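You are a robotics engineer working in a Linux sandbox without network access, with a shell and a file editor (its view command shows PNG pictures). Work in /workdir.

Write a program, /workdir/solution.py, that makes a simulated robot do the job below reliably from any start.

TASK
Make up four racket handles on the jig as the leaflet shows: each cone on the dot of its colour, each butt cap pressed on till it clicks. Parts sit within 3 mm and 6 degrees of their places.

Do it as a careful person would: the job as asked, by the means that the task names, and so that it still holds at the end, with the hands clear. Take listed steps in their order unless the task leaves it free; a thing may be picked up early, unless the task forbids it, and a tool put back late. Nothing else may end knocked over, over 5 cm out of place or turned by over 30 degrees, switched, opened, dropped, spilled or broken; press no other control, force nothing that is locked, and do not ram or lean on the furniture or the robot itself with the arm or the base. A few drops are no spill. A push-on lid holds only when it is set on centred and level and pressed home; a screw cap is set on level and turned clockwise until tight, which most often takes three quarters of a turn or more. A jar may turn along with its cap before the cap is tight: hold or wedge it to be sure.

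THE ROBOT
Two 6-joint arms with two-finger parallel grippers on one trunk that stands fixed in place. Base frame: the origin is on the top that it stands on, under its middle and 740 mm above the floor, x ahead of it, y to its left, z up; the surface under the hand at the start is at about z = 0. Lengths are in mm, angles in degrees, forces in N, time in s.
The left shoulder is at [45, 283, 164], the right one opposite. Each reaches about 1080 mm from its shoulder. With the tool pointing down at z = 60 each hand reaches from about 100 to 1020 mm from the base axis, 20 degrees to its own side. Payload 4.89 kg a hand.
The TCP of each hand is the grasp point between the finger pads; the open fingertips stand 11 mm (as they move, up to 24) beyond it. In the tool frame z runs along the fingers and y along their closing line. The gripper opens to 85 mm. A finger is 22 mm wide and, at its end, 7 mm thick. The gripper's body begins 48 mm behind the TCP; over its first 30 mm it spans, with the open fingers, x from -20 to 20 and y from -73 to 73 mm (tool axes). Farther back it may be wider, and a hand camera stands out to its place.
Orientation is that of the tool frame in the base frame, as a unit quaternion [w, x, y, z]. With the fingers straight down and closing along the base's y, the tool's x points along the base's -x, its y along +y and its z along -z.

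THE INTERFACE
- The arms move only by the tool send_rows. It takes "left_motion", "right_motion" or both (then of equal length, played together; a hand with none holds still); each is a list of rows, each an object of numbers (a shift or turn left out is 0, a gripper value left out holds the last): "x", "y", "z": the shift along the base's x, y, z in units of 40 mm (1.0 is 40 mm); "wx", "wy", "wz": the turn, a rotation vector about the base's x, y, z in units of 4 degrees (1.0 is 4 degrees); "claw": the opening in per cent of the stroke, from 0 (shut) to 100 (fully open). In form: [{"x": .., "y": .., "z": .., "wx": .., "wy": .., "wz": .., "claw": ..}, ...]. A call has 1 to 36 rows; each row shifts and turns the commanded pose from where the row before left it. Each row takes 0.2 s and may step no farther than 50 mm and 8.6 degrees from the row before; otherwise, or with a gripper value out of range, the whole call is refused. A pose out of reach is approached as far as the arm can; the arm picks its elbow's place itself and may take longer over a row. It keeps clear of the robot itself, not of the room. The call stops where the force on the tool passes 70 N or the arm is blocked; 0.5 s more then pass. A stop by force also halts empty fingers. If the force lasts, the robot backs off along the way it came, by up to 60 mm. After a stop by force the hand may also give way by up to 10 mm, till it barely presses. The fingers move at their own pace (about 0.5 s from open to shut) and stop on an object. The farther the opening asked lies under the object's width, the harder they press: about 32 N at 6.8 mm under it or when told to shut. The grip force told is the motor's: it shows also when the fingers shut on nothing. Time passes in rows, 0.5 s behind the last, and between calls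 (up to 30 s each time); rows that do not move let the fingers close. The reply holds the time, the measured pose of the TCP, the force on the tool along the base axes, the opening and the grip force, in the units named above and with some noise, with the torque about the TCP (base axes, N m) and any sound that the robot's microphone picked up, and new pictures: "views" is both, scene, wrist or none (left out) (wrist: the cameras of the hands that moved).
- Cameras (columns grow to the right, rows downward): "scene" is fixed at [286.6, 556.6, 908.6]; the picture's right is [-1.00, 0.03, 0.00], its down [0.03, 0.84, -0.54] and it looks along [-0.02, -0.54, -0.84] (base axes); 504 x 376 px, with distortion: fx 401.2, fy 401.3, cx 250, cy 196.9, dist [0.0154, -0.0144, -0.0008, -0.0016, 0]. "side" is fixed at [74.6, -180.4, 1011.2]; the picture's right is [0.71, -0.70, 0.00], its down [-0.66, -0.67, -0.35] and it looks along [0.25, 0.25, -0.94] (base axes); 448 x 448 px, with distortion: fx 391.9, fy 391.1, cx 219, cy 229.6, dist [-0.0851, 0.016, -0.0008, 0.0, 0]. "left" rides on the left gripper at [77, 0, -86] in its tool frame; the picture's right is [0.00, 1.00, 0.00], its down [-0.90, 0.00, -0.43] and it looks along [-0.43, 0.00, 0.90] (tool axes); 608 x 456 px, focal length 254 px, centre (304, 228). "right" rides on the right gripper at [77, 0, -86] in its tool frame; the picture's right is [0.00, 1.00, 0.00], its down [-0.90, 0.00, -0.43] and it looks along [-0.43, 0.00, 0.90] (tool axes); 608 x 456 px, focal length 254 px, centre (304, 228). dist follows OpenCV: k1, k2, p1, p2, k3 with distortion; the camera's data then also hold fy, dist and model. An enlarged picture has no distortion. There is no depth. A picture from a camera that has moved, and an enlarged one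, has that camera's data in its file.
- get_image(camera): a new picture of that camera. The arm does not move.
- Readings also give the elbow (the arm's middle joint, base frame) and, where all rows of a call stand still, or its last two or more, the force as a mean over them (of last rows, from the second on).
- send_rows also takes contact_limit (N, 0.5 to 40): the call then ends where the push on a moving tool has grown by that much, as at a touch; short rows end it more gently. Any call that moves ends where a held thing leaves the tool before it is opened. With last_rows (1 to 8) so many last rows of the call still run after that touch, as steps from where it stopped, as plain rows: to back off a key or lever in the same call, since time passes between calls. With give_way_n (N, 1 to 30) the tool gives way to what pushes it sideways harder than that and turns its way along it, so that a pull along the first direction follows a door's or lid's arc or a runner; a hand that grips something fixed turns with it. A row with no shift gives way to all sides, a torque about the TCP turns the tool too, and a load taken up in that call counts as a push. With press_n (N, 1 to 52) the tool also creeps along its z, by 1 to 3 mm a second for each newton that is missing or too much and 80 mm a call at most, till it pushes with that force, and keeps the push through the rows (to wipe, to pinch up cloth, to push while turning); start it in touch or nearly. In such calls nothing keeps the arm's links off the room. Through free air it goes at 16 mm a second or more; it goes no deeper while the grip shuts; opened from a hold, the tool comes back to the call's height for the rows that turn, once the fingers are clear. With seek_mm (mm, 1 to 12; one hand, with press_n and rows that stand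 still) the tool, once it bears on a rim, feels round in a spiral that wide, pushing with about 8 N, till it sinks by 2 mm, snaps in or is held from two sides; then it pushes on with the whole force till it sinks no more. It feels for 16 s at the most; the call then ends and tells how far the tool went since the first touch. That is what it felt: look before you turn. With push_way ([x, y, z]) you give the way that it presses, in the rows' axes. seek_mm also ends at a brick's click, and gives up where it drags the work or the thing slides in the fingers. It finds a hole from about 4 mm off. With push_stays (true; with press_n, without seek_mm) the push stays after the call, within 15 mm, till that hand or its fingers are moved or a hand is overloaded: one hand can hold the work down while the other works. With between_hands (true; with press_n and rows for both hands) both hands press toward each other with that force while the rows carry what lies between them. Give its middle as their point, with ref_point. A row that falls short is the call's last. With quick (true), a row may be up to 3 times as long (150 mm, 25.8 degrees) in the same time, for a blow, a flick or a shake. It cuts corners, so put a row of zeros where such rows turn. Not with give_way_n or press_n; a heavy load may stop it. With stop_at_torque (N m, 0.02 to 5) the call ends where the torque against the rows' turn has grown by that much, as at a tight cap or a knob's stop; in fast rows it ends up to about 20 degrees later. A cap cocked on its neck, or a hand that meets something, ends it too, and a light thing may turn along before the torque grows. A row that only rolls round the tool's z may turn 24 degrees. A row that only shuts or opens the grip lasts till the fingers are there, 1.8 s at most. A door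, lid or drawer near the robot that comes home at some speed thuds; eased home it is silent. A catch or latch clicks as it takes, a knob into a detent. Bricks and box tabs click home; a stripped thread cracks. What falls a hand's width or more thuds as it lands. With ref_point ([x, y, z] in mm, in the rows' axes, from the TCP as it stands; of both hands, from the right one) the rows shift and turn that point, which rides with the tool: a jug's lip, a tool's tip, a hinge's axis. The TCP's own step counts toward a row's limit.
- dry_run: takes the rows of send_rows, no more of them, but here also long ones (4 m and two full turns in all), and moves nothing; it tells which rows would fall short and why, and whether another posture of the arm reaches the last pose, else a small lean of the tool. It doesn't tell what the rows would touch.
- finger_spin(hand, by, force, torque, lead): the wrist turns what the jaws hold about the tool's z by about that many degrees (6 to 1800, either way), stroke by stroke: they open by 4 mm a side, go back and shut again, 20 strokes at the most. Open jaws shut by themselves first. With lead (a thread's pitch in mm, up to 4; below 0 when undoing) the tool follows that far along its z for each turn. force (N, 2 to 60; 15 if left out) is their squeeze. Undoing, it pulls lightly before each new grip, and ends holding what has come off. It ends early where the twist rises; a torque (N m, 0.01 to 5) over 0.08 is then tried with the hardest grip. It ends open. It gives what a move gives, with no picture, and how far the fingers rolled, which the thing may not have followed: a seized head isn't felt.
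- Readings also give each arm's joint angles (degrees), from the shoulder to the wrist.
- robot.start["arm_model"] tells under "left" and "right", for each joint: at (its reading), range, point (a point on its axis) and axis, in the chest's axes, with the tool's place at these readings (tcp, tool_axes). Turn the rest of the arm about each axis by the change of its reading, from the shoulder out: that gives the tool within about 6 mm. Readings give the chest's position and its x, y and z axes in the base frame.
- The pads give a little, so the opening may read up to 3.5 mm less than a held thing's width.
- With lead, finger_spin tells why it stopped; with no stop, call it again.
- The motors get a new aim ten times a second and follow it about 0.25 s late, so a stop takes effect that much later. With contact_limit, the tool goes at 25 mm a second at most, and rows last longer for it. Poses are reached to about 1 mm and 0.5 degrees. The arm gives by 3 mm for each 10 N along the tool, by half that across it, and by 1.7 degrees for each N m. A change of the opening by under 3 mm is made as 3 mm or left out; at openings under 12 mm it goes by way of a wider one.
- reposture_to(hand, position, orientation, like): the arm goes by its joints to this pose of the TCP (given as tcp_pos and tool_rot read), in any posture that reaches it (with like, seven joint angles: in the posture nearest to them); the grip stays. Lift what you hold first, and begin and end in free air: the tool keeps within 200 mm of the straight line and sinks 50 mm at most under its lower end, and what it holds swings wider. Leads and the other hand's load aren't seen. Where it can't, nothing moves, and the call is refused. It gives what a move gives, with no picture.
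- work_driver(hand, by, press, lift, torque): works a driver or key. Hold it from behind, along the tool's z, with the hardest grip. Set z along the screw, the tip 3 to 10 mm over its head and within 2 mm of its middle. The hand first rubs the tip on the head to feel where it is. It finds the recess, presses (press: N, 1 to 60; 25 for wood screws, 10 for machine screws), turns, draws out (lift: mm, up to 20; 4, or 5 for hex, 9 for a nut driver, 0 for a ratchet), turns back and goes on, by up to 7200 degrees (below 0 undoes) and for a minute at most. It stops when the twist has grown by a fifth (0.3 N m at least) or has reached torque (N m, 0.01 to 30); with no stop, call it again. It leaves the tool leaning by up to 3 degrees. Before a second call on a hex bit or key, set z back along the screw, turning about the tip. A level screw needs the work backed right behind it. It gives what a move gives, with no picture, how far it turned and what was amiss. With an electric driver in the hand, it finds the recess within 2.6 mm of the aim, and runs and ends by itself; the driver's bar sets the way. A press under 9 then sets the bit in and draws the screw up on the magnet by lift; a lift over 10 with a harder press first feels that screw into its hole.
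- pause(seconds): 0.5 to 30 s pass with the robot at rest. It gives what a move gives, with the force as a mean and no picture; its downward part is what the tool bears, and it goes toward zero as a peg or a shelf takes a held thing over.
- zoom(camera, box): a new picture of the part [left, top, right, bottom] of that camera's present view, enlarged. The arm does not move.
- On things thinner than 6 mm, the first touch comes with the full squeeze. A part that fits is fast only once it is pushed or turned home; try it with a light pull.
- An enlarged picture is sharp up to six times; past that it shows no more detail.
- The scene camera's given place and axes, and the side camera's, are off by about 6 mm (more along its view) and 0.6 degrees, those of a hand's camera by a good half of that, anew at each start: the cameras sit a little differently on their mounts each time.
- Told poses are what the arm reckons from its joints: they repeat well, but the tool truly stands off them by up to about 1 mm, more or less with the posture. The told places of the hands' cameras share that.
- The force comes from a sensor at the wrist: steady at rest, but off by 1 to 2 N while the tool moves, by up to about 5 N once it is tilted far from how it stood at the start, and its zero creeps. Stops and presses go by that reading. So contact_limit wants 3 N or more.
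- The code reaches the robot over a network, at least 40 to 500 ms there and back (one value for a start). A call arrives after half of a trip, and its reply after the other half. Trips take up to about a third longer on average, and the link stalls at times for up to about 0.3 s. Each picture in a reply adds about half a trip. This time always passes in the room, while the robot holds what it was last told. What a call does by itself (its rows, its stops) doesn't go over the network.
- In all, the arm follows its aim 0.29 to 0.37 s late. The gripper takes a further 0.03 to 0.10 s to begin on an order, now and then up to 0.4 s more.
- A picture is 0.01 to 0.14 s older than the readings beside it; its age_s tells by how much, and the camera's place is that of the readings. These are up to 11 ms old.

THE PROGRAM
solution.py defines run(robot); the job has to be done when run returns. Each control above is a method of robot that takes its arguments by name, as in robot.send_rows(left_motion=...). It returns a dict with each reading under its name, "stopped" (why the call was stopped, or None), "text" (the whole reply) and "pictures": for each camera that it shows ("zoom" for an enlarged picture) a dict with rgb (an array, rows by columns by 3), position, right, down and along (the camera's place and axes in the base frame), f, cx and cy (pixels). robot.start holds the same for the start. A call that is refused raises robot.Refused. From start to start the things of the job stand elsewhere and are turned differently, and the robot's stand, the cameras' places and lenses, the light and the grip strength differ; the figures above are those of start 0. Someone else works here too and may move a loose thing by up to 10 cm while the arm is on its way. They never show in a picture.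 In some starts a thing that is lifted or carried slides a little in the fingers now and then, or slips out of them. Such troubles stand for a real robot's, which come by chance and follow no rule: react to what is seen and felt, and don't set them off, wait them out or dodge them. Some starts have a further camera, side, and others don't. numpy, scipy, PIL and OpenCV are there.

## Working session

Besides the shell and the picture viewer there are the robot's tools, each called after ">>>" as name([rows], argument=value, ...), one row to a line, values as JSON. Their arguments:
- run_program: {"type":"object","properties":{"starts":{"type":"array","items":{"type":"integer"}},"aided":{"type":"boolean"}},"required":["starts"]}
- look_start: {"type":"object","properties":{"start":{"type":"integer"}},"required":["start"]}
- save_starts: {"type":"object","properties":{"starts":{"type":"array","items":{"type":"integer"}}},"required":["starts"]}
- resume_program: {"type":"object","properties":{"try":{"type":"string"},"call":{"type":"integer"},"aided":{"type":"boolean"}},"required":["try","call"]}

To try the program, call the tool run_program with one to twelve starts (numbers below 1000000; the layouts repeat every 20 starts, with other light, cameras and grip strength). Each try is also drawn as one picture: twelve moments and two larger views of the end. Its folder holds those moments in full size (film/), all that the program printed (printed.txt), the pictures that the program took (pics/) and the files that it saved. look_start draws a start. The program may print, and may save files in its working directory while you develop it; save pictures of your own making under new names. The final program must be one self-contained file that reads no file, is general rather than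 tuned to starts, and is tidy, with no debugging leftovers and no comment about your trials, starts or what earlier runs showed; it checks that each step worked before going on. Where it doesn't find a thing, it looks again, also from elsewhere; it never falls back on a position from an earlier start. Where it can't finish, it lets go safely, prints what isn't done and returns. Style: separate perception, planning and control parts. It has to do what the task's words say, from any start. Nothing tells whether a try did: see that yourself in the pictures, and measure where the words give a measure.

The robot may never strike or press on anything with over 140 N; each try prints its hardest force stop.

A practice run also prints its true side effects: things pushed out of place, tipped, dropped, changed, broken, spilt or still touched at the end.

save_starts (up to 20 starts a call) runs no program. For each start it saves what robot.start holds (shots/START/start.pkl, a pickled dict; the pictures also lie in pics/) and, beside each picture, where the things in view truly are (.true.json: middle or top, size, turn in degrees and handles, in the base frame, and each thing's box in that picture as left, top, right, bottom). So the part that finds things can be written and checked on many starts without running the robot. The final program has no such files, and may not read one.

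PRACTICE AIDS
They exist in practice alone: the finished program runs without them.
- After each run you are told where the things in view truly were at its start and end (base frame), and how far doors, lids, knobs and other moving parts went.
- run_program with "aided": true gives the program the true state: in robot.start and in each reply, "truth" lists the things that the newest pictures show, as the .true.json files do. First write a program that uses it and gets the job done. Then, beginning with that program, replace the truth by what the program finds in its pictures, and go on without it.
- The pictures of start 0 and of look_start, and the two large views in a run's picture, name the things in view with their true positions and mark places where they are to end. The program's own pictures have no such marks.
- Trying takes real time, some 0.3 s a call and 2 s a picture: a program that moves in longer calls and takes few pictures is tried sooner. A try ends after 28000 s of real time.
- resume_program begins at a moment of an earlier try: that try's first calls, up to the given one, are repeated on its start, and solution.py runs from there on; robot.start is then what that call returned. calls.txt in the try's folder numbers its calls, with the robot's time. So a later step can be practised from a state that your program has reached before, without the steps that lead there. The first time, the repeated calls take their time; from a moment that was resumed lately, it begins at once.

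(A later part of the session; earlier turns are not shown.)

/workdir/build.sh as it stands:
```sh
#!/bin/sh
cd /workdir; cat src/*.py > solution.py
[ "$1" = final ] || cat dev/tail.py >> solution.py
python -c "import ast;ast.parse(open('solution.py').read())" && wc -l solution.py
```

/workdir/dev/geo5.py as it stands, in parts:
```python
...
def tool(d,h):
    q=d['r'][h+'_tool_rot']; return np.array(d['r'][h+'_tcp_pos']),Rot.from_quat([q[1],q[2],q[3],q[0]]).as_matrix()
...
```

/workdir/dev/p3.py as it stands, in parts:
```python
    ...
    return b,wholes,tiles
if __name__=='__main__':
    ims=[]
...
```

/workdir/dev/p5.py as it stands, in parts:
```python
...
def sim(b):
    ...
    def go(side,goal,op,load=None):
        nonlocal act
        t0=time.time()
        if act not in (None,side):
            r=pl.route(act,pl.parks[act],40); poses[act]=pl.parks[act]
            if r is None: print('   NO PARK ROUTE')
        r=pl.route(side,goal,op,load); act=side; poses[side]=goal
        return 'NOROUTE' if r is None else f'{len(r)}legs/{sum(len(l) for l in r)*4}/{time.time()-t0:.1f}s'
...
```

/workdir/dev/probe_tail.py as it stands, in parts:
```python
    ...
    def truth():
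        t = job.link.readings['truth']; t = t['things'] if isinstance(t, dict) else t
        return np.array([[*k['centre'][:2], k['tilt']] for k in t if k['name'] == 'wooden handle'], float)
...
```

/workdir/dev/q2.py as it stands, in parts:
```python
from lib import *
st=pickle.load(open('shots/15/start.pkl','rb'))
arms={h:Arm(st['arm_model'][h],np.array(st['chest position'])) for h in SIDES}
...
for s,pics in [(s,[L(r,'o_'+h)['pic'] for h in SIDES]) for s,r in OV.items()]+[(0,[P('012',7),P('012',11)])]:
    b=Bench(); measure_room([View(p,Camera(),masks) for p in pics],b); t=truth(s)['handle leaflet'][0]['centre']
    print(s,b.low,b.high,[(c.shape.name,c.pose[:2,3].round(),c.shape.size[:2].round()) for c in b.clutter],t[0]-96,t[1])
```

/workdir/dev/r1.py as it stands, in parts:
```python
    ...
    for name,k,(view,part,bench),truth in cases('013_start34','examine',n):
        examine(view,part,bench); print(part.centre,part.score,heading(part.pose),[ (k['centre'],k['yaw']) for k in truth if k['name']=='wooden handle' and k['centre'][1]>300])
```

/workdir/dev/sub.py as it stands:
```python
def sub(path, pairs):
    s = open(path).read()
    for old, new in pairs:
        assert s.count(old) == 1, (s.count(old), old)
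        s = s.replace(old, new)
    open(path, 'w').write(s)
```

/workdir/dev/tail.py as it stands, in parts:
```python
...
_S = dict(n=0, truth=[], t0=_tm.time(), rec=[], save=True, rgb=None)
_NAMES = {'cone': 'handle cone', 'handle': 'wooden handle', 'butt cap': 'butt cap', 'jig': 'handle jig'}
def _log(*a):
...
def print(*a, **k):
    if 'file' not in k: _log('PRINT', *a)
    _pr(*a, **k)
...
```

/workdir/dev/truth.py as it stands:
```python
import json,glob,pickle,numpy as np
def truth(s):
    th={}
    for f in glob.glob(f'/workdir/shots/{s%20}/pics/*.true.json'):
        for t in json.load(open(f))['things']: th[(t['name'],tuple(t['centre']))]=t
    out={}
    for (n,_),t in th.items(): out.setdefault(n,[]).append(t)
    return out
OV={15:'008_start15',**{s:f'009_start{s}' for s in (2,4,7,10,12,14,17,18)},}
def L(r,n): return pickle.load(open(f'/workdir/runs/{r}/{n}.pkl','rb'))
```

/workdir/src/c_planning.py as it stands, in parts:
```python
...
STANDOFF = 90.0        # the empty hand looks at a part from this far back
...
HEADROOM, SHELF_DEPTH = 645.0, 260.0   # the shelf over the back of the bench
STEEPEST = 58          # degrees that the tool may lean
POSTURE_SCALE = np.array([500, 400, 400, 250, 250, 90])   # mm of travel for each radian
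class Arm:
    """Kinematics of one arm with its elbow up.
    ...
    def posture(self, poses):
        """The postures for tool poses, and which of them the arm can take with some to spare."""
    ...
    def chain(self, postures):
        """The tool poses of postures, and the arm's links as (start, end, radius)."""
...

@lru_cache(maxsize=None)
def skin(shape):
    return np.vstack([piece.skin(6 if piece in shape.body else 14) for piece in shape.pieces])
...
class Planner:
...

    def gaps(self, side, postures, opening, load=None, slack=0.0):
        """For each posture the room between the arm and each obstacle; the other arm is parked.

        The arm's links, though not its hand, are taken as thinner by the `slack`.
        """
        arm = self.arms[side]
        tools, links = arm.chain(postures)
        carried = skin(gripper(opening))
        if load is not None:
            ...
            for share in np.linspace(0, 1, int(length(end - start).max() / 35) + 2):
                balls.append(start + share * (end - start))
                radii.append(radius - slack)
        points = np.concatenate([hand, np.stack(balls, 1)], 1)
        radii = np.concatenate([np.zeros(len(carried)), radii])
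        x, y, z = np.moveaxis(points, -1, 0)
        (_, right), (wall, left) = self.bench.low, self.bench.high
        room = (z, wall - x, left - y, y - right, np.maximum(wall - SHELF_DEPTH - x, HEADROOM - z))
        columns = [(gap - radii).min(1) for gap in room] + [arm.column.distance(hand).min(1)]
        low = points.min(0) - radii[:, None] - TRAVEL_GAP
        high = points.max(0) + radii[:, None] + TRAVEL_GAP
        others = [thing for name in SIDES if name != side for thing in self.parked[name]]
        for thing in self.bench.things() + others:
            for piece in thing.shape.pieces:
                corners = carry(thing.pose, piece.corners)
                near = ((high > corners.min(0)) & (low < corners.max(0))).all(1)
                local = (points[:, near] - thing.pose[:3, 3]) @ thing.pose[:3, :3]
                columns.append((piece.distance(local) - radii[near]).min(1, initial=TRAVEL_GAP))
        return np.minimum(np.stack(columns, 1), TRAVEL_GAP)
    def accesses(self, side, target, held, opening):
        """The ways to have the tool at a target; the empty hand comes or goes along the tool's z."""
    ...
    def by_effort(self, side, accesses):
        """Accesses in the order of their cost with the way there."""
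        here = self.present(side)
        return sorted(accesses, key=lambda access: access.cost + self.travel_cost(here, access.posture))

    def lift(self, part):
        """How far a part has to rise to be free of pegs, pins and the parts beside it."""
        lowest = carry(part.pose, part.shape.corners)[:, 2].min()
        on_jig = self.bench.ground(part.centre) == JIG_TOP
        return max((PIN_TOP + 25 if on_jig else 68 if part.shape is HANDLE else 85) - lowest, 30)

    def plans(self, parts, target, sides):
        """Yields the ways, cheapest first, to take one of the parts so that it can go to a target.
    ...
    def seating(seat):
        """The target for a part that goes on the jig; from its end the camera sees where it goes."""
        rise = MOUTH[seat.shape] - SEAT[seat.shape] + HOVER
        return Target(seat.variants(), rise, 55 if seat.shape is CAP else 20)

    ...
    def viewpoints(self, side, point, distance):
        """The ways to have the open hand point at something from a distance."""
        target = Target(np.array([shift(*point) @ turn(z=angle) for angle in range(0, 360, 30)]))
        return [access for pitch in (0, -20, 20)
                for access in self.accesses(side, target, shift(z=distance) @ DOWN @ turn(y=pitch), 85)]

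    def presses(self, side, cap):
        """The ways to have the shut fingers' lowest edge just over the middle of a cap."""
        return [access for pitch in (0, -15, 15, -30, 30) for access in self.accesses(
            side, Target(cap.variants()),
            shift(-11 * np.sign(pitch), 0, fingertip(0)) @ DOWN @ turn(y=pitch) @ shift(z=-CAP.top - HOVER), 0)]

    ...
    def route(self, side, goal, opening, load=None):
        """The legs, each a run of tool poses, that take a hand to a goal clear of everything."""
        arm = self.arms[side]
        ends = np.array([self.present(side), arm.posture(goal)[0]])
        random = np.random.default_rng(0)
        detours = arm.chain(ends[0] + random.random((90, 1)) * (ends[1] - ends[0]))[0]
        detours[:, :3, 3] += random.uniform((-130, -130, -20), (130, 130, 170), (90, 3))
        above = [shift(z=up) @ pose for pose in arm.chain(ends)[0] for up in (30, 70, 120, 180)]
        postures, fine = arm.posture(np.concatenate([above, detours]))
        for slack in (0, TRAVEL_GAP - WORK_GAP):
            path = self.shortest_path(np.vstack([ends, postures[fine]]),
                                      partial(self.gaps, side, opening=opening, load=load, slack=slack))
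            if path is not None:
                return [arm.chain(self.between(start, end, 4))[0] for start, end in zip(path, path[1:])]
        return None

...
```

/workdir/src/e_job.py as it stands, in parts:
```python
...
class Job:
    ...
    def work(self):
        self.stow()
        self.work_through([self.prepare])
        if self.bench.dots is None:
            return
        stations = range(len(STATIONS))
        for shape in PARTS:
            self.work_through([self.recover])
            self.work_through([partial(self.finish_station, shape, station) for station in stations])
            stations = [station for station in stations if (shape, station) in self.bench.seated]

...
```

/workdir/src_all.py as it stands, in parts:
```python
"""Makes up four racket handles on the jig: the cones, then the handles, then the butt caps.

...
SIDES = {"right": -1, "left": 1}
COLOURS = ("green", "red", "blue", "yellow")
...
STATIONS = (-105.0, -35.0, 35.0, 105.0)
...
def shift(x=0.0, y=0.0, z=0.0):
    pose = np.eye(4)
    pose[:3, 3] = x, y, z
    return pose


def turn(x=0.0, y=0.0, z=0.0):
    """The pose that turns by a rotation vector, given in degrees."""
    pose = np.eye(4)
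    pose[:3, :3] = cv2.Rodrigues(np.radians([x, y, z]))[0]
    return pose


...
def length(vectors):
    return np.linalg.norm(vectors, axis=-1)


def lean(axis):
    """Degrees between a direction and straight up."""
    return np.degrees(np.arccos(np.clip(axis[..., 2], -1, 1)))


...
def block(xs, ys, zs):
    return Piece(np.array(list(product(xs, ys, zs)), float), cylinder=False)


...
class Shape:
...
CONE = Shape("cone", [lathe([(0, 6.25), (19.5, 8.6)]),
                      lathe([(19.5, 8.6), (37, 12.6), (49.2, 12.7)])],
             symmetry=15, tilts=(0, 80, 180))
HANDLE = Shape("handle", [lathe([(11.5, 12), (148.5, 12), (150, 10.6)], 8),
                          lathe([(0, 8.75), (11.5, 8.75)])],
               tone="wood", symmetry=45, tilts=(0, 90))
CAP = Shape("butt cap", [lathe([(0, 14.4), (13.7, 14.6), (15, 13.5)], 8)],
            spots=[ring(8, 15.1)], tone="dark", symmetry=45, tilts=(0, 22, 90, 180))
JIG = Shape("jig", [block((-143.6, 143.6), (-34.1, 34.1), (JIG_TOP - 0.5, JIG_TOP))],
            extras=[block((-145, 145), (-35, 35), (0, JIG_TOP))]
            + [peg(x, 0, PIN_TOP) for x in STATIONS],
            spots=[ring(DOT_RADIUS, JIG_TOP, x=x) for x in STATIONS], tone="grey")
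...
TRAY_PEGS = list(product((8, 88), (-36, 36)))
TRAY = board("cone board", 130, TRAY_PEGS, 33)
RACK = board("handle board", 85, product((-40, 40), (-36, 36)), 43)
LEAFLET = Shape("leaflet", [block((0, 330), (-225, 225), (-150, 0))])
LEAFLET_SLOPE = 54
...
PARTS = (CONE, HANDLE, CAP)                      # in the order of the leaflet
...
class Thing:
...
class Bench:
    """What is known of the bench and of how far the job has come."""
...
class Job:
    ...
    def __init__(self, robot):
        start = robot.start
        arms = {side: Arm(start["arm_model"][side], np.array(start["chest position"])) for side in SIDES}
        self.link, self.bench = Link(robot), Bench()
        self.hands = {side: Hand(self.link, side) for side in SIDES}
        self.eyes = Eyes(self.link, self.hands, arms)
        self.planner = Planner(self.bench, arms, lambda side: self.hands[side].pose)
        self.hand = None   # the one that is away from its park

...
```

```bash
cd /workdir && python - <<'E'
import sys; sys.path.insert(0,'dev')
from sub import sub
sub('src/c_planning.py',[
('''        columns = [(gap - radii).min(1) for gap in room] + [arm.column.distance(hand).min(1)]
''','''        columns = [(gap - radii).min(1) for gap in room] + [arm.column.distance(hand).min(1)]
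        columns += [link_distance(hand, *links[i]).min(1) for i in (1, 3)]
'''),
('''@lru_cache(maxsize=None)
def skin(''','''def link_distance(points, start, end, radius):
    """How far each set of points is from the capsule that goes with it."""
    points, axis = points - start[:, None], (end - start)[:, None]
    share = np.clip(np.sum(points * axis, -1) / np.sum(axis * axis, -1), 0, 1)
    return length(points - share[..., None] * axis) - radius


@lru_cache(maxsize=None)
def skin('''),
])
E
cat > dev/p7.py <<'E'
from lib import *
st=pickle.load(open('shots/15/start.pkl','rb'))
arms={h:Arm(st['arm_model'][h],np.array(st['chest position'])) for h in SIDES}
def bench(s):
    t=truth(s); b=Bench()
    if 'cone board' in t: d=np.round((np.array(t['cone board'][0]['centre'][:2])-(250,-245))/50)*50
    else: d=np.array(t['red t-shirt'][0]['centre'][:2])-(267,-544)
    b.low=np.array([-60,-654+d[1]]); b.high=np.array([640,704])+d
    lf=t['handle leaflet'][0]['centre']
    b.clutter=[Thing(LEAFLET,shift(lf[0]-96,lf[1])@turn(y=-LEAFLET_SLOPE))]
    for c,a,(x,y) in (((269,-550),36,(52,90)),((270,578),90,(64,70))): b.clutter.append(Thing(Shape('heap',[block((-x,x),(-y,y),(0,90))]),shift(*(d+c))@turn(z=a)))
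    j=t['handle jig'][0]; b.jig=Thing(JIG,shift(*j['centre'][:2])@turn(z=j['yaw'])); b.dots=list(COLOURS)
    hs=np.array([k['centre'][:2] for k in t['wooden handle']]); e=hs[2]-hs[0]
    b.boards=[Thing(TRAY,shift(*(d+(250,-245)))),Thing(RACK,shift(*hs.mean(0))@turn(z=np.degrees(np.arctan2(e[1],e[0]))))]
    for name,shape in (('handle cone',CONE),('wooden handle',HANDLE),('butt cap',CAP)):
        for i,k in enumerate(t[name]):
            b.loose.append(Thing(shape,shift(*k['centre'])@turn(z=k['yaw'])@turn(y=k['tilt'])@shift(*-shape.middle),COLOURS[i] if shape is CONE else None))
    return b
def order(b):
    return sorted(range(4),key=lambda k:-min(length(b.seat(CAP,k).centre-a.shoulder) for a in arms.values()))
def sim(b):
    poses={}
    pl=Planner(b,arms,lambda s:poses[s]); poses.update(pl.parks); act=None
    def go(side,goal,op,load=None):
        nonlocal act
        t0=time.time()
        if act not in (None,side):
            r=pl.route(act,pl.parks[act],40); poses[act]=pl.parks[act]
            if r is None: print('   NO PARK ROUTE')
        r=pl.route(side,goal,op,load); act=side; poses[side]=goal
        return 'NOROUTE' if r is None else f'{len(r)}/{time.time()-t0:.0f}s'
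    for side in SIDES:
        out=[]
        for distance,roll in ((380, 0), (190, -135), (190, -45), (190, 45), (190, 135)):
            places=pl.viewpoints(side,b.jig.centre,distance); places.sort(key=lambda place: place.cost + abs(np.degrees(place.posture[5]) - roll) / 25)
            out.append(go(side,places[0].tool,85) if places else 'none')
        if any(o[0] in 'nN' for o in out): print('  cal',side,out)
    for shape in PARTS:
        out=[]
        for k in order(b):
            seat=b.seat(shape,k); parts=[p for p in b.loose if p.label==seat.label]; tg=pl.seating(seat); t0=time.time()
            plan=next(pl.plans(parts,tg,{s:1.5*(act not in (None,s)) for s in SIDES}),None); dt=time.time()-t0
            if plan is None: out.append(f'NO PLAN t{[round(p.tilt) for p in parts]}'); b.loose.remove(parts[0]); b.seated.add((shape,k)); continue
            g=plan.grasp; r1=go(plan.side,plan.pick.tool@shift(z=-STANDOFF),g.opening)
            poses[plan.side]=shift(z=pl.lift(plan.part))@plan.pick.tool; b.loose.remove(plan.part)
            a=pl.by_effort(plan.side,pl.accesses(plan.side,tg,g.held,g.opening))[0]
            r2=go(plan.side,shift(z=tg.rise)@a.tool@shift(z=-tg.back),round(shape.width),replace(plan.part,pose=g.held))
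            poses[plan.side]=a.tool@shift(z=-STANDOFF); b.seated.add((shape,k)); x=''
            if shape is CAP: x=''.join(s[0] for s in SIDES if pl.presses(s,seat)) or 'NOPRESS'
            out.append(f'{plan.side[0]} c{plan.cost:.0f} l{lean(-plan.pick.tool[:3,2]):.0f}/{lean(-a.tool[:3,2]):.0f} {r1} {r2} {x}')
        print('  ',shape.name[:4],' | '.join(out))
    go('left' if act=='right' else 'right',pl.parks['left' if act=='right' else 'right'],85)
if __name__=='__main__':
    for s in [int(a) for a in sys.argv[1:]]:
        print('==',s); sim(bench(s)); sys.stdout.flush()
E
export OMP_NUM_THREADS=1 OPENBLAS_NUM_THREADS=1; (python dev/p7.py 0 1 2 3 4 5 7 8 9 10 > v/s1.txt 2>&1 & python dev/p7.py 11 12 13 14 15 16 17 18 19 > v/s2.txt 2>&1; wait); cat v/s1.txt v/s2.txt
```

```text
== 0
   cone l c2 l0/0 1/0s 1/0s  | l c2 l0/0 1/0s 1/0s  | l c2 l0/0 1/0s 1/0s  | l c2 l0/0 1/0s 1/0s 
   hand l c2 l0/0 1/0s 2/0s  | l c2 l0/0 1/0s 1/0s  | l c2 l0/0 1/0s 2/0s  | l c2 l0/0 1/0s 1/0s 
   butt l c4 l0/0 1/0s 1/0s rl | l c3 l0/0 1/0s 1/0s rl | l c4 l0/0 1/0s 1/0s rl | l c5 l0/0 2/1s 2/1s rl
== 1
   cone l c2 l0/0 1/0s 1/0s  | l c2 l0/0 1/0s 1/0s  | l c2 l0/0 1/0s 1/0s  | l c3 l0/0 1/0s 1/0s 
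   hand l c2 l0/0 1/0s 1/0s  | l c2 l0/0 1/0s 1/0s  | l c4 l0/0 1/0s 1/0s  | r c4 l0/0 NOROUTE 1/0s 
   butt r c4 l0/0 2/0s 2/0s rl | l c5 l0/0 2/1s 1/0s rl | l c6 l6/15 1/0s 1/0s rl | l c7 l4/15 1/0s 1/0s rl
== 2
   cone l c3 l0/0 1/0s 1/0s  | l c3 l0/0 1/0s 1/0s  | l c3 l0/0 1/0s 1/0s  | l c3 l0/0 1/0s 1/0s 
   hand l c2 l0/0 1/4s 1/3s  | l c2 l0/0 1/3s 2/5s  | l c2 l0/0 1/2s 2/4s  | r c5 l15/15 2/0s 1/0s 
   butt r c6 l13/15 1/0s 1/0s rl | l c5 l0/0 1/0s 1/0s rl | l c4 l0/0 1/0s 1/0s rl | l c7 l6/15 1/0s 1/0s rl
== 3
   cone l c2 l0/0 1/0s 1/0s  | l c2 l0/0 1/0s 1/0s  | l c2 l0/0 1/0s 1/0s  | l c3 l0/0 1/0s 1/0s 
   hand l c2 l0/0 1/0s 1/0s  | l c3 l0/0 1/0s 2/0s  | l c2 l0/0 1/0s 1/0s  | l c4 l15/15 1/0s 1/0s 
   butt l c4 l0/0 1/0s 1/0s rl | l c3 l0/0 1/0s 1/0s rl | l c6 l0/0 1/0s 1/0s rl | l c5 l3/15 1/0s 1/0s rl
== 4
   cone l c2 l0/0 1/0s 1/0s  | l c2 l0/0 1/0s 1/0s  | l c2 l0/0 1/0s 1/0s  | l c3 l0/0 1/0s 1/0s 
   hand l c4 l0/0 1/0s 1/0s  | r c4 l0/0 2/3s 1/0s  | r c4 l15/15 1/0s 2/0s  | r c3 l15/15 1/0s 1/0s 
   butt l c5 l0/0 2/2s 1/0s rl | l c3 l0/0 1/0s 2/0s rl | l c4 l0/0 1/0s 1/0s rl | r c8 l6/15 2/0s 2/1s rl
== 5
   cone l c2 l0/0 1/0s 1/0s  | l c2 l0/0 1/0s 1/0s  | l c2 l0/0 1/0s 1/0s  | l c2 l0/0 1/0s 1/0s 
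   hand l c3 l0/0 1/0s 1/0s  | l c3 l0/0 1/0s 2/0s  | l c2 l0/0 1/0s 1/0s  | l c4 l15/15 1/0s 1/0s 
   butt l c3 l0/0 2/0s 2/0s rl | l c3 l0/0 1/0s 1/0s rl | l c5 l0/0 1/0s 1/0s rl | l c7 l5/15 1/0s 1/0s rl
== 7
   cone l c2 l0/0 1/0s 1/0s  | l c2 l0/0 1/0s 1/0s  | l c2 l0/0 1/0s 1/0s  | l c2 l0/0 1/0s 1/0s 
   hand l c2 l0/0 1/0s 1/0s  | l c3 l0/0 1/0s 2/0s  | l c2 l0/0 1/0s 1/0s  | r c3 l0/0 2/4s 1/0s 
   butt l c5 l0/0 2/1s 1/0s rl | l c3 l0/0 1/0s 1/0s rl | l c3 l0/0 1/0s 1/0s rl | l c7 l15/15 1/0s 1/0s rl
== 8
   cone l c2 l0/0 1/0s 1/0s  | l c2 l0/0 1/0s 1/0s  | l c2 l0/0 1/0s 1/0s  | l c3 l0/0 1/0s 1/0s 
   hand l c2 l0/0 1/0s 1/0s  | l c3 l0/0 1/0s 2/0s  | l c2 l0/0 1/0s 1/0s  | l c4 l15/15 1/0s 1/0s 
   butt l c4 l0/0 1/0s 1/0s rl | l c3 l0/0 1/0s 1/0s rl | l c6 l9/15 1/0s 2/0s rl | l c7 l22/0 1/0s 1/0s rl
== 9
   cone l c2 l0/0 1/0s 1/0s  | l c2 l0/0 1/0s 1/0s  | l c2 l0/0 1/0s 1/0s  | l c2 l0/0 1/0s 1/0s 
   hand l c2 l0/0 1/0s 1/0s  | l c2 l0/0 1/0s 3/1s  | l c2 l0/0 1/0s 2/0s  | r c4 l0/0 NOROUTE 1/0s 
   butt r c4 l0/0 2/0s 1/0s rl | l c5 l0/0 2/1s 1/0s rl | l c5 l0/0 1/0s 1/0s rl | l c5 l0/0 1/0s 1/0s rl
== 10
   cone l c2 l0/0 1/0s 1/0s  | l c2 l0/0 1/0s 1/0s  | l c2 l0/0 1/0s 1/0s  | l c2 l0/0 1/0s 1/0s 
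   hand l c2 l0/0 1/0s 2/0s  | l c2 l0/0 1/0s 2/1s  | l c2 l0/0 1/0s 2/0s  | l c2 l0/0 1/0s 1/0s 
   butt l c3 l0/0 1/0s 1/0s rl | l c3 l0/0 1/0s 1/0s rl | l c6 l5/15 1/0s 1/0s rl | l c6 l3/30 1/0s 1/0s rl
== 11
   cone l c2 l0/0 1/0s 1/0s  | l c2 l0/0 1/0s 1/0s  | l c2 l0/0 1/0s 1/0s  | l c2 l0/0 1/0s 1/0s 
   hand l c2 l0/0 1/0s 1/0s  | l c2 l0/0 1/0s 2/0s  | l c2 l0/0 1/0s 1/0s  | r c4 l0/0 2/0s 1/0s 
   butt r c4 l0/0 1/0s 1/0s rl | r c4 l0/0 1/0s 1/0s rl | l c5 l0/0 1/0s 1/0s rl | l c5 l2/15 1/0s 1/0s rl
== 12
   cone l c3 l0/0 1/0s 1/0s  | l c2 l0/0 1/0s 1/0s  | l c3 l0/0 1/0s 1/0s  | r c4 l0/0 1/0s 1/0s 
   hand r c1 l0/0 1/0s 2/0s  | r c1 l0/0 1/0s 1/0s  | r c2 l0/0 1/0s 1/0s  | r c2 l0/0 1/0s 1/0s 
   butt l c5 l0/0 1/1s 1/0s rl | l c6 l0/0 1/0s 1/0s rl | l c6 l1/30 1/0s 1/0s rl | l c7 l6/15 1/0s 1/0s rl
== 13
   cone l c2 l0/0 1/0s 1/0s  | l c3 l0/0 1/0s 1/0s  | l c3 l0/0 1/0s 1/0s  | l c3 l0/0 1/0s 1/0s 
   hand l c2 l0/0 1/0s 2/0s  | l c2 l0/0 1/0s 2/0s  | l c2 l0/0 1/0s 2/1s  | l c2 l0/0 1/0s 2/1s 
   butt l c4 l0/0 1/0s 1/0s rl | l c5 l0/0 1/0s 1/0s rl | l c6 l0/0 1/0s 1/0s rl | l c7 l10/15 1/0s 1/0s rl
== 14
   cone l c2 l0/0 1/0s 1/0s  | l c2 l0/0 1/0s 1/0s  | NO PLAN t[80] | l c2 l0/0 1/0s 1/0s 
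   hand l c2 l0/0 1/0s 2/0s  | l c2 l0/0 1/0s 2/0s  | r c4 l0/0 NOROUTE 1/0s  | r c3 l0/0 1/0s 1/0s 
   butt r c4 l0/0 1/0s 1/0s rl | l c5 l0/0 2/1s 1/0s rl | l c3 l0/0 1/0s 1/0s rl | l c5 l0/0 1/0s 1/0s rl
== 15
   cone l c3 l0/0 1/0s 1/0s  | l c4 l0/0 1/0s 1/0s  | l c2 l0/0 1/0s 1/0s  | l c2 l0/0 1/0s 1/0s 
   hand l c2 l0/0 1/0s 2/0s  | l c2 l0/0 1/0s 1/0s  | l c2 l0/0 1/0s 2/1s  | l c2 l0/0 1/0s 2/0s 
   butt l c3 l0/0 1/0s 1/0s rl | l c3 l0/0 1/0s 1/0s rl | l c4 l0/0 1/0s 1/0s rl | l c8 l18/0 1/0s 1/0s rl
== 16
   cone l c2 l0/0 1/0s 1/0s  | l c2 l0/0 1/0s 1/0s  | l c2 l0/0 1/0s 1/0s  | l c3 l0/0 1/0s 1/0s 
   hand l c2 l0/0 1/0s 2/0s  | l c2 l0/0 1/0s 1/0s  | l c2 l0/0 1/0s 2/0s  | l c2 l0/0 1/0s 2/0s 
   butt l c4 l0/0 1/0s 1/0s rl | l c4 l0/0 1/0s 1/0s rl | l c5 l0/0 1/0s 1/0s rl | l c5 l0/0 1/0s 1/0s rl
== 17
   cone l c2 l0/0 1/0s 1/0s  | l c2 l0/0 1/0s 1/0s  | l c3 l0/0 1/0s 1/0s  | l c4 l0/0 1/0s 1/0s 
   hand l c3 l0/0 1/0s 1/0s  | l c4 l15/15 1/0s 1/0s  | l c5 l0/0 NOROUTE NOROUTE  | l c4 l15/15 1/0s 1/0s 
   butt l c4 l0/0 1/0s 2/0s rl | l c3 l0/0 1/0s 2/0s rl | l c4 l0/0 1/0s 1/0s rl | l c6 l4/15 1/0s 1/0s rl
== 18
   cone l c2 l0/0 1/0s 1/0s  | l c2 l0/0 1/0s 1/0s  | l c2 l0/0 1/0s 1/0s  | l c2 l0/0 1/0s 2/0s 
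   hand l c2 l0/0 1/0s 2/0s  | l c2 l0/0 1/0s 2/0s  | l c2 l0/0 1/0s 1/0s  | l c3 l0/0 1/0s 2/0s 
   butt l c3 l0/0 1/0s 2/0s rl | l c4 l0/0 1/0s 1/0s rl | l c5 l0/0 1/0s 1/0s rl | l c7 l15/15 2/1s 2/0s rl
== 19
   cone l c2 l0/0 1/0s 1/0s  | l c2 l0/0 1/0s 1/0s  | l c2 l0/0 1/0s 1/0s  | l c2 l0/0 1/0s 1/0s 
   hand l c3 l0/0 1/0s 2/1s  | l c2 l0/0 1/0s 2/0s  | l c2 l0/0 1/0s 2/0s  | l c2 l0/0 1/0s 1/0s 
   butt l c3 l0/0 1/0s 2/0s rl | l c4 l0/0 2/1s 2/0s rl | l c6 l7/15 1/0s 2/0s rl | l c6 l6/15 1/0s 1/0s rl
```

```bash
cd /workdir && python - <<'E'
import sys; sys.path.insert(0,'dev')
from sub import sub
sub('src/c_planning.py',[
('''        random = np.random.default_rng(0)
        detours = arm.chain(ends[0] + random.random((90, 1)) * (ends[1] - ends[0]))[0]
        detours[:, :3, 3] += random.uniform((-130, -130, -20), (130, 130, 170), (90, 3))
        above = [shift(z=up) @ pose for pose in arm.chain(ends)[0] for up in (30, 70, 120, 180)]
''','''        tools = arm.chain(ends)[0]
        random = np.random.default_rng(0)
        detours = arm.chain(ends[0] + random.random((DETOURS, 1)) * (ends[1] - ends[0]))[0]
        detours[:, :2, 3] += random.uniform(-150, 150, (DETOURS, 2))
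        detours[:, 2, 3] = random.uniform(tools[:, 2, 3].min() - 20, tools[:, 2, 3].max() + 170, DETOURS)
        above = [shift(z=up) @ pose for pose in tools for up in (30, 70, 120, 180)]
'''),
('''STEEPEST = 58 ''','''DETOURS = 120          # places by way of which a route may go
STEEPEST = 58 '''),
])
sub('dev/p7.py',[
('''            plan=next(pl.plans(parts,tg,{s:1.5*(act not in (None,s)) for s in SIDES}),None); dt=time.time()-t0
''','''            plan=None; fails=Counter()
            for p in pl.plans(parts,tg,{s:1.5*(act not in (None,s)) for s in SIDES}):
                if fails[p.side,p.part]<3:
                    if pl.route(p.side,p.pick.tool@shift(z=-STANDOFF),p.grasp.opening) is not None: plan=p; break
                    fails[p.side,p.part]+=1
            if fails: out.append(f'FAILS {sum(fails.values())} {time.time()-t0:.0f}s')
''')])
E
export OMP_NUM_THREADS=1 OPENBLAS_NUM_THREADS=1; (python dev/p7.py 1 2 4 7 > v/s1.txt 2>&1 & python dev/p7.py 9 14 17 12 > v/s2.txt 2>&1; wait); cat v/s1.txt v/s2.txt
```

```text
== 1
   cone l c2 l0/0 1/0s 1/0s  | l c2 l0/0 1/0s 1/0s  | l c2 l0/0 1/0s 1/0s  | l c3 l0/0 1/0s 1/0s 
   hand l c2 l0/0 1/0s 1/0s  | l c2 l0/0 1/0s 1/0s  | l c4 l0/0 1/0s 1/0s  | r c4 l0/0 2/3s 1/0s 
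   butt r c4 l0/0 2/0s 2/0s rl | l c5 l0/0 2/1s 1/0s rl | l c6 l6/15 1/0s 1/0s rl | l c7 l4/15 1/0s 1/0s rl
== 2
   cone l c3 l0/0 1/0s 1/0s  | l c3 l0/0 1/0s 1/0s  | l c3 l0/0 1/0s 1/0s  | l c3 l0/0 1/0s 1/0s 
   hand l c2 l0/0 1/4s 1/3s  | l c2 l0/0 1/6s 3/5s  | l c2 l0/0 1/4s 2/8s  | r c5 l15/15 2/0s 1/0s 
   butt r c6 l13/15 1/0s 1/0s rl | l c5 l0/0 1/0s 1/0s rl | l c4 l0/0 1/0s 1/0s rl | l c7 l6/15 1/0s 1/0s rl
== 4
   cone l c2 l0/0 1/0s 1/0s  | l c2 l0/0 1/0s 1/0s  | l c2 l0/0 1/0s 1/0s  | l c3 l0/0 1/0s 1/0s 
   hand l c4 l0/0 1/0s 1/0s  | r c4 l0/0 2/3s 1/0s  | r c4 l15/15 1/0s 2/0s  | r c3 l15/15 1/0s 1/0s 
   butt l c5 l0/0 2/1s 1/0s rl | l c3 l0/0 1/0s 2/0s rl | l c4 l0/0 1/0s 1/0s rl | r c8 l6/15 2/0s 2/1s rl
== 7
   cone l c2 l0/0 1/0s 1/0s  | l c2 l0/0 1/0s 1/0s  | l c2 l0/0 1/0s 1/0s  | l c2 l0/0 1/0s 1/0s 
   hand l c2 l0/0 1/0s 1/0s  | l c3 l0/0 1/0s 2/1s  | l c2 l0/0 1/0s 1/0s  | r c3 l0/0 2/4s 1/0s 
   butt l c5 l0/0 2/1s 1/0s rl | l c3 l0/0 1/0s 1/0s rl | l c3 l0/0 1/0s 1/0s rl | l c7 l15/15 1/0s 1/0s rl
== 9
   cone l c2 l0/0 1/0s 1/0s  | l c2 l0/0 1/0s 1/0s  | l c2 l0/0 1/0s 1/0s  | l c2 l0/0 1/0s 1/0s 
   hand l c2 l0/0 1/0s 1/0s  | l c2 l0/0 1/0s 2/0s  | l c2 l0/0 1/0s 2/0s  | r c4 l0/0 3/2s 1/0s 
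   butt r c4 l0/0 2/0s 1/0s rl | l c5 l0/0 2/1s 1/0s rl | l c5 l0/0 1/0s 1/0s rl | l c5 l0/0 1/0s 1/0s rl
== 14
   cone l c2 l0/0 1/0s 1/0s  | l c2 l0/0 1/0s 1/0s  | NO PLAN t[80] | l c2 l0/0 1/0s 1/0s 
   hand l c2 l0/0 1/0s 2/0s  | l c2 l0/0 1/0s 2/0s  | r c4 l0/0 2/4s 1/0s  | r c3 l0/0 1/0s 1/0s 
   butt r c4 l0/0 1/0s 1/0s rl | l c5 l0/0 2/1s 1/0s rl | l c3 l0/0 1/0s 1/0s rl | l c5 l0/0 1/0s 1/0s rl
== 17
   cone l c2 l0/0 1/0s 1/0s  | l c2 l0/0 1/0s 1/0s  | l c3 l0/0 1/0s 1/0s  | l c4 l0/0 1/0s 1/0s 
   hand l c3 l0/0 1/0s 1/0s  | l c4 l15/15 1/0s 1/0s  | FAILS 2 27s | l c4 l15/15 1/0s 1/0s  | FAILS 2 22s | r c7 l15/15 3/1s 1/0s 
   butt l c5 l0/0 1/0s 1/0s rl | l c3 l0/0 1/0s 2/0s rl | l c4 l0/0 2/0s 2/0s rl | l c6 l4/15 1/0s 1/0s rl
== 12
   cone l c3 l0/0 1/0s 1/0s  | l c2 l0/0 1/0s 1/0s  | l c3 l0/0 1/0s 1/0s  | r c4 l0/0 1/0s 1/0s 
   hand r c1 l0/0 1/0s 2/0s  | r c1 l0/0 1/0s 1/0s  | r c2 l0/0 1/0s 1/0s  | r c2 l0/0 1/0s 1/0s 
   butt l c5 l0/0 1/1s 1/0s rl | l c6 l0/0 1/0s 1/0s rl | l c6 l1/30 1/0s 1/0s rl | l c7 l6/15 1/0s 1/0s rl
```

```bash
cd /workdir && python - <<'E'
import sys; sys.path.insert(0,'dev')
from sub import sub
sub('src/c_planning.py',[
('''    def gaps(self, side,''','''    def stations(self):
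        """The stations in the order of the work: a handle near a shoulder is in that arm's way."""
        def clearance(station):
            top = self.bench.seat(CAP, station).centre
            return min(length(top - arm.shoulder) for arm in self.arms.values())
        return sorted(range(len(STATIONS)), key=clearance, reverse=True)

    def gaps(self, side,'''),
])
sub('src/e_job.py',[("        stations = range(len(STATIONS))\n","        stations = self.planner.stations()\n")])
E
./build.sh
```

```text
1857 solution.py
```

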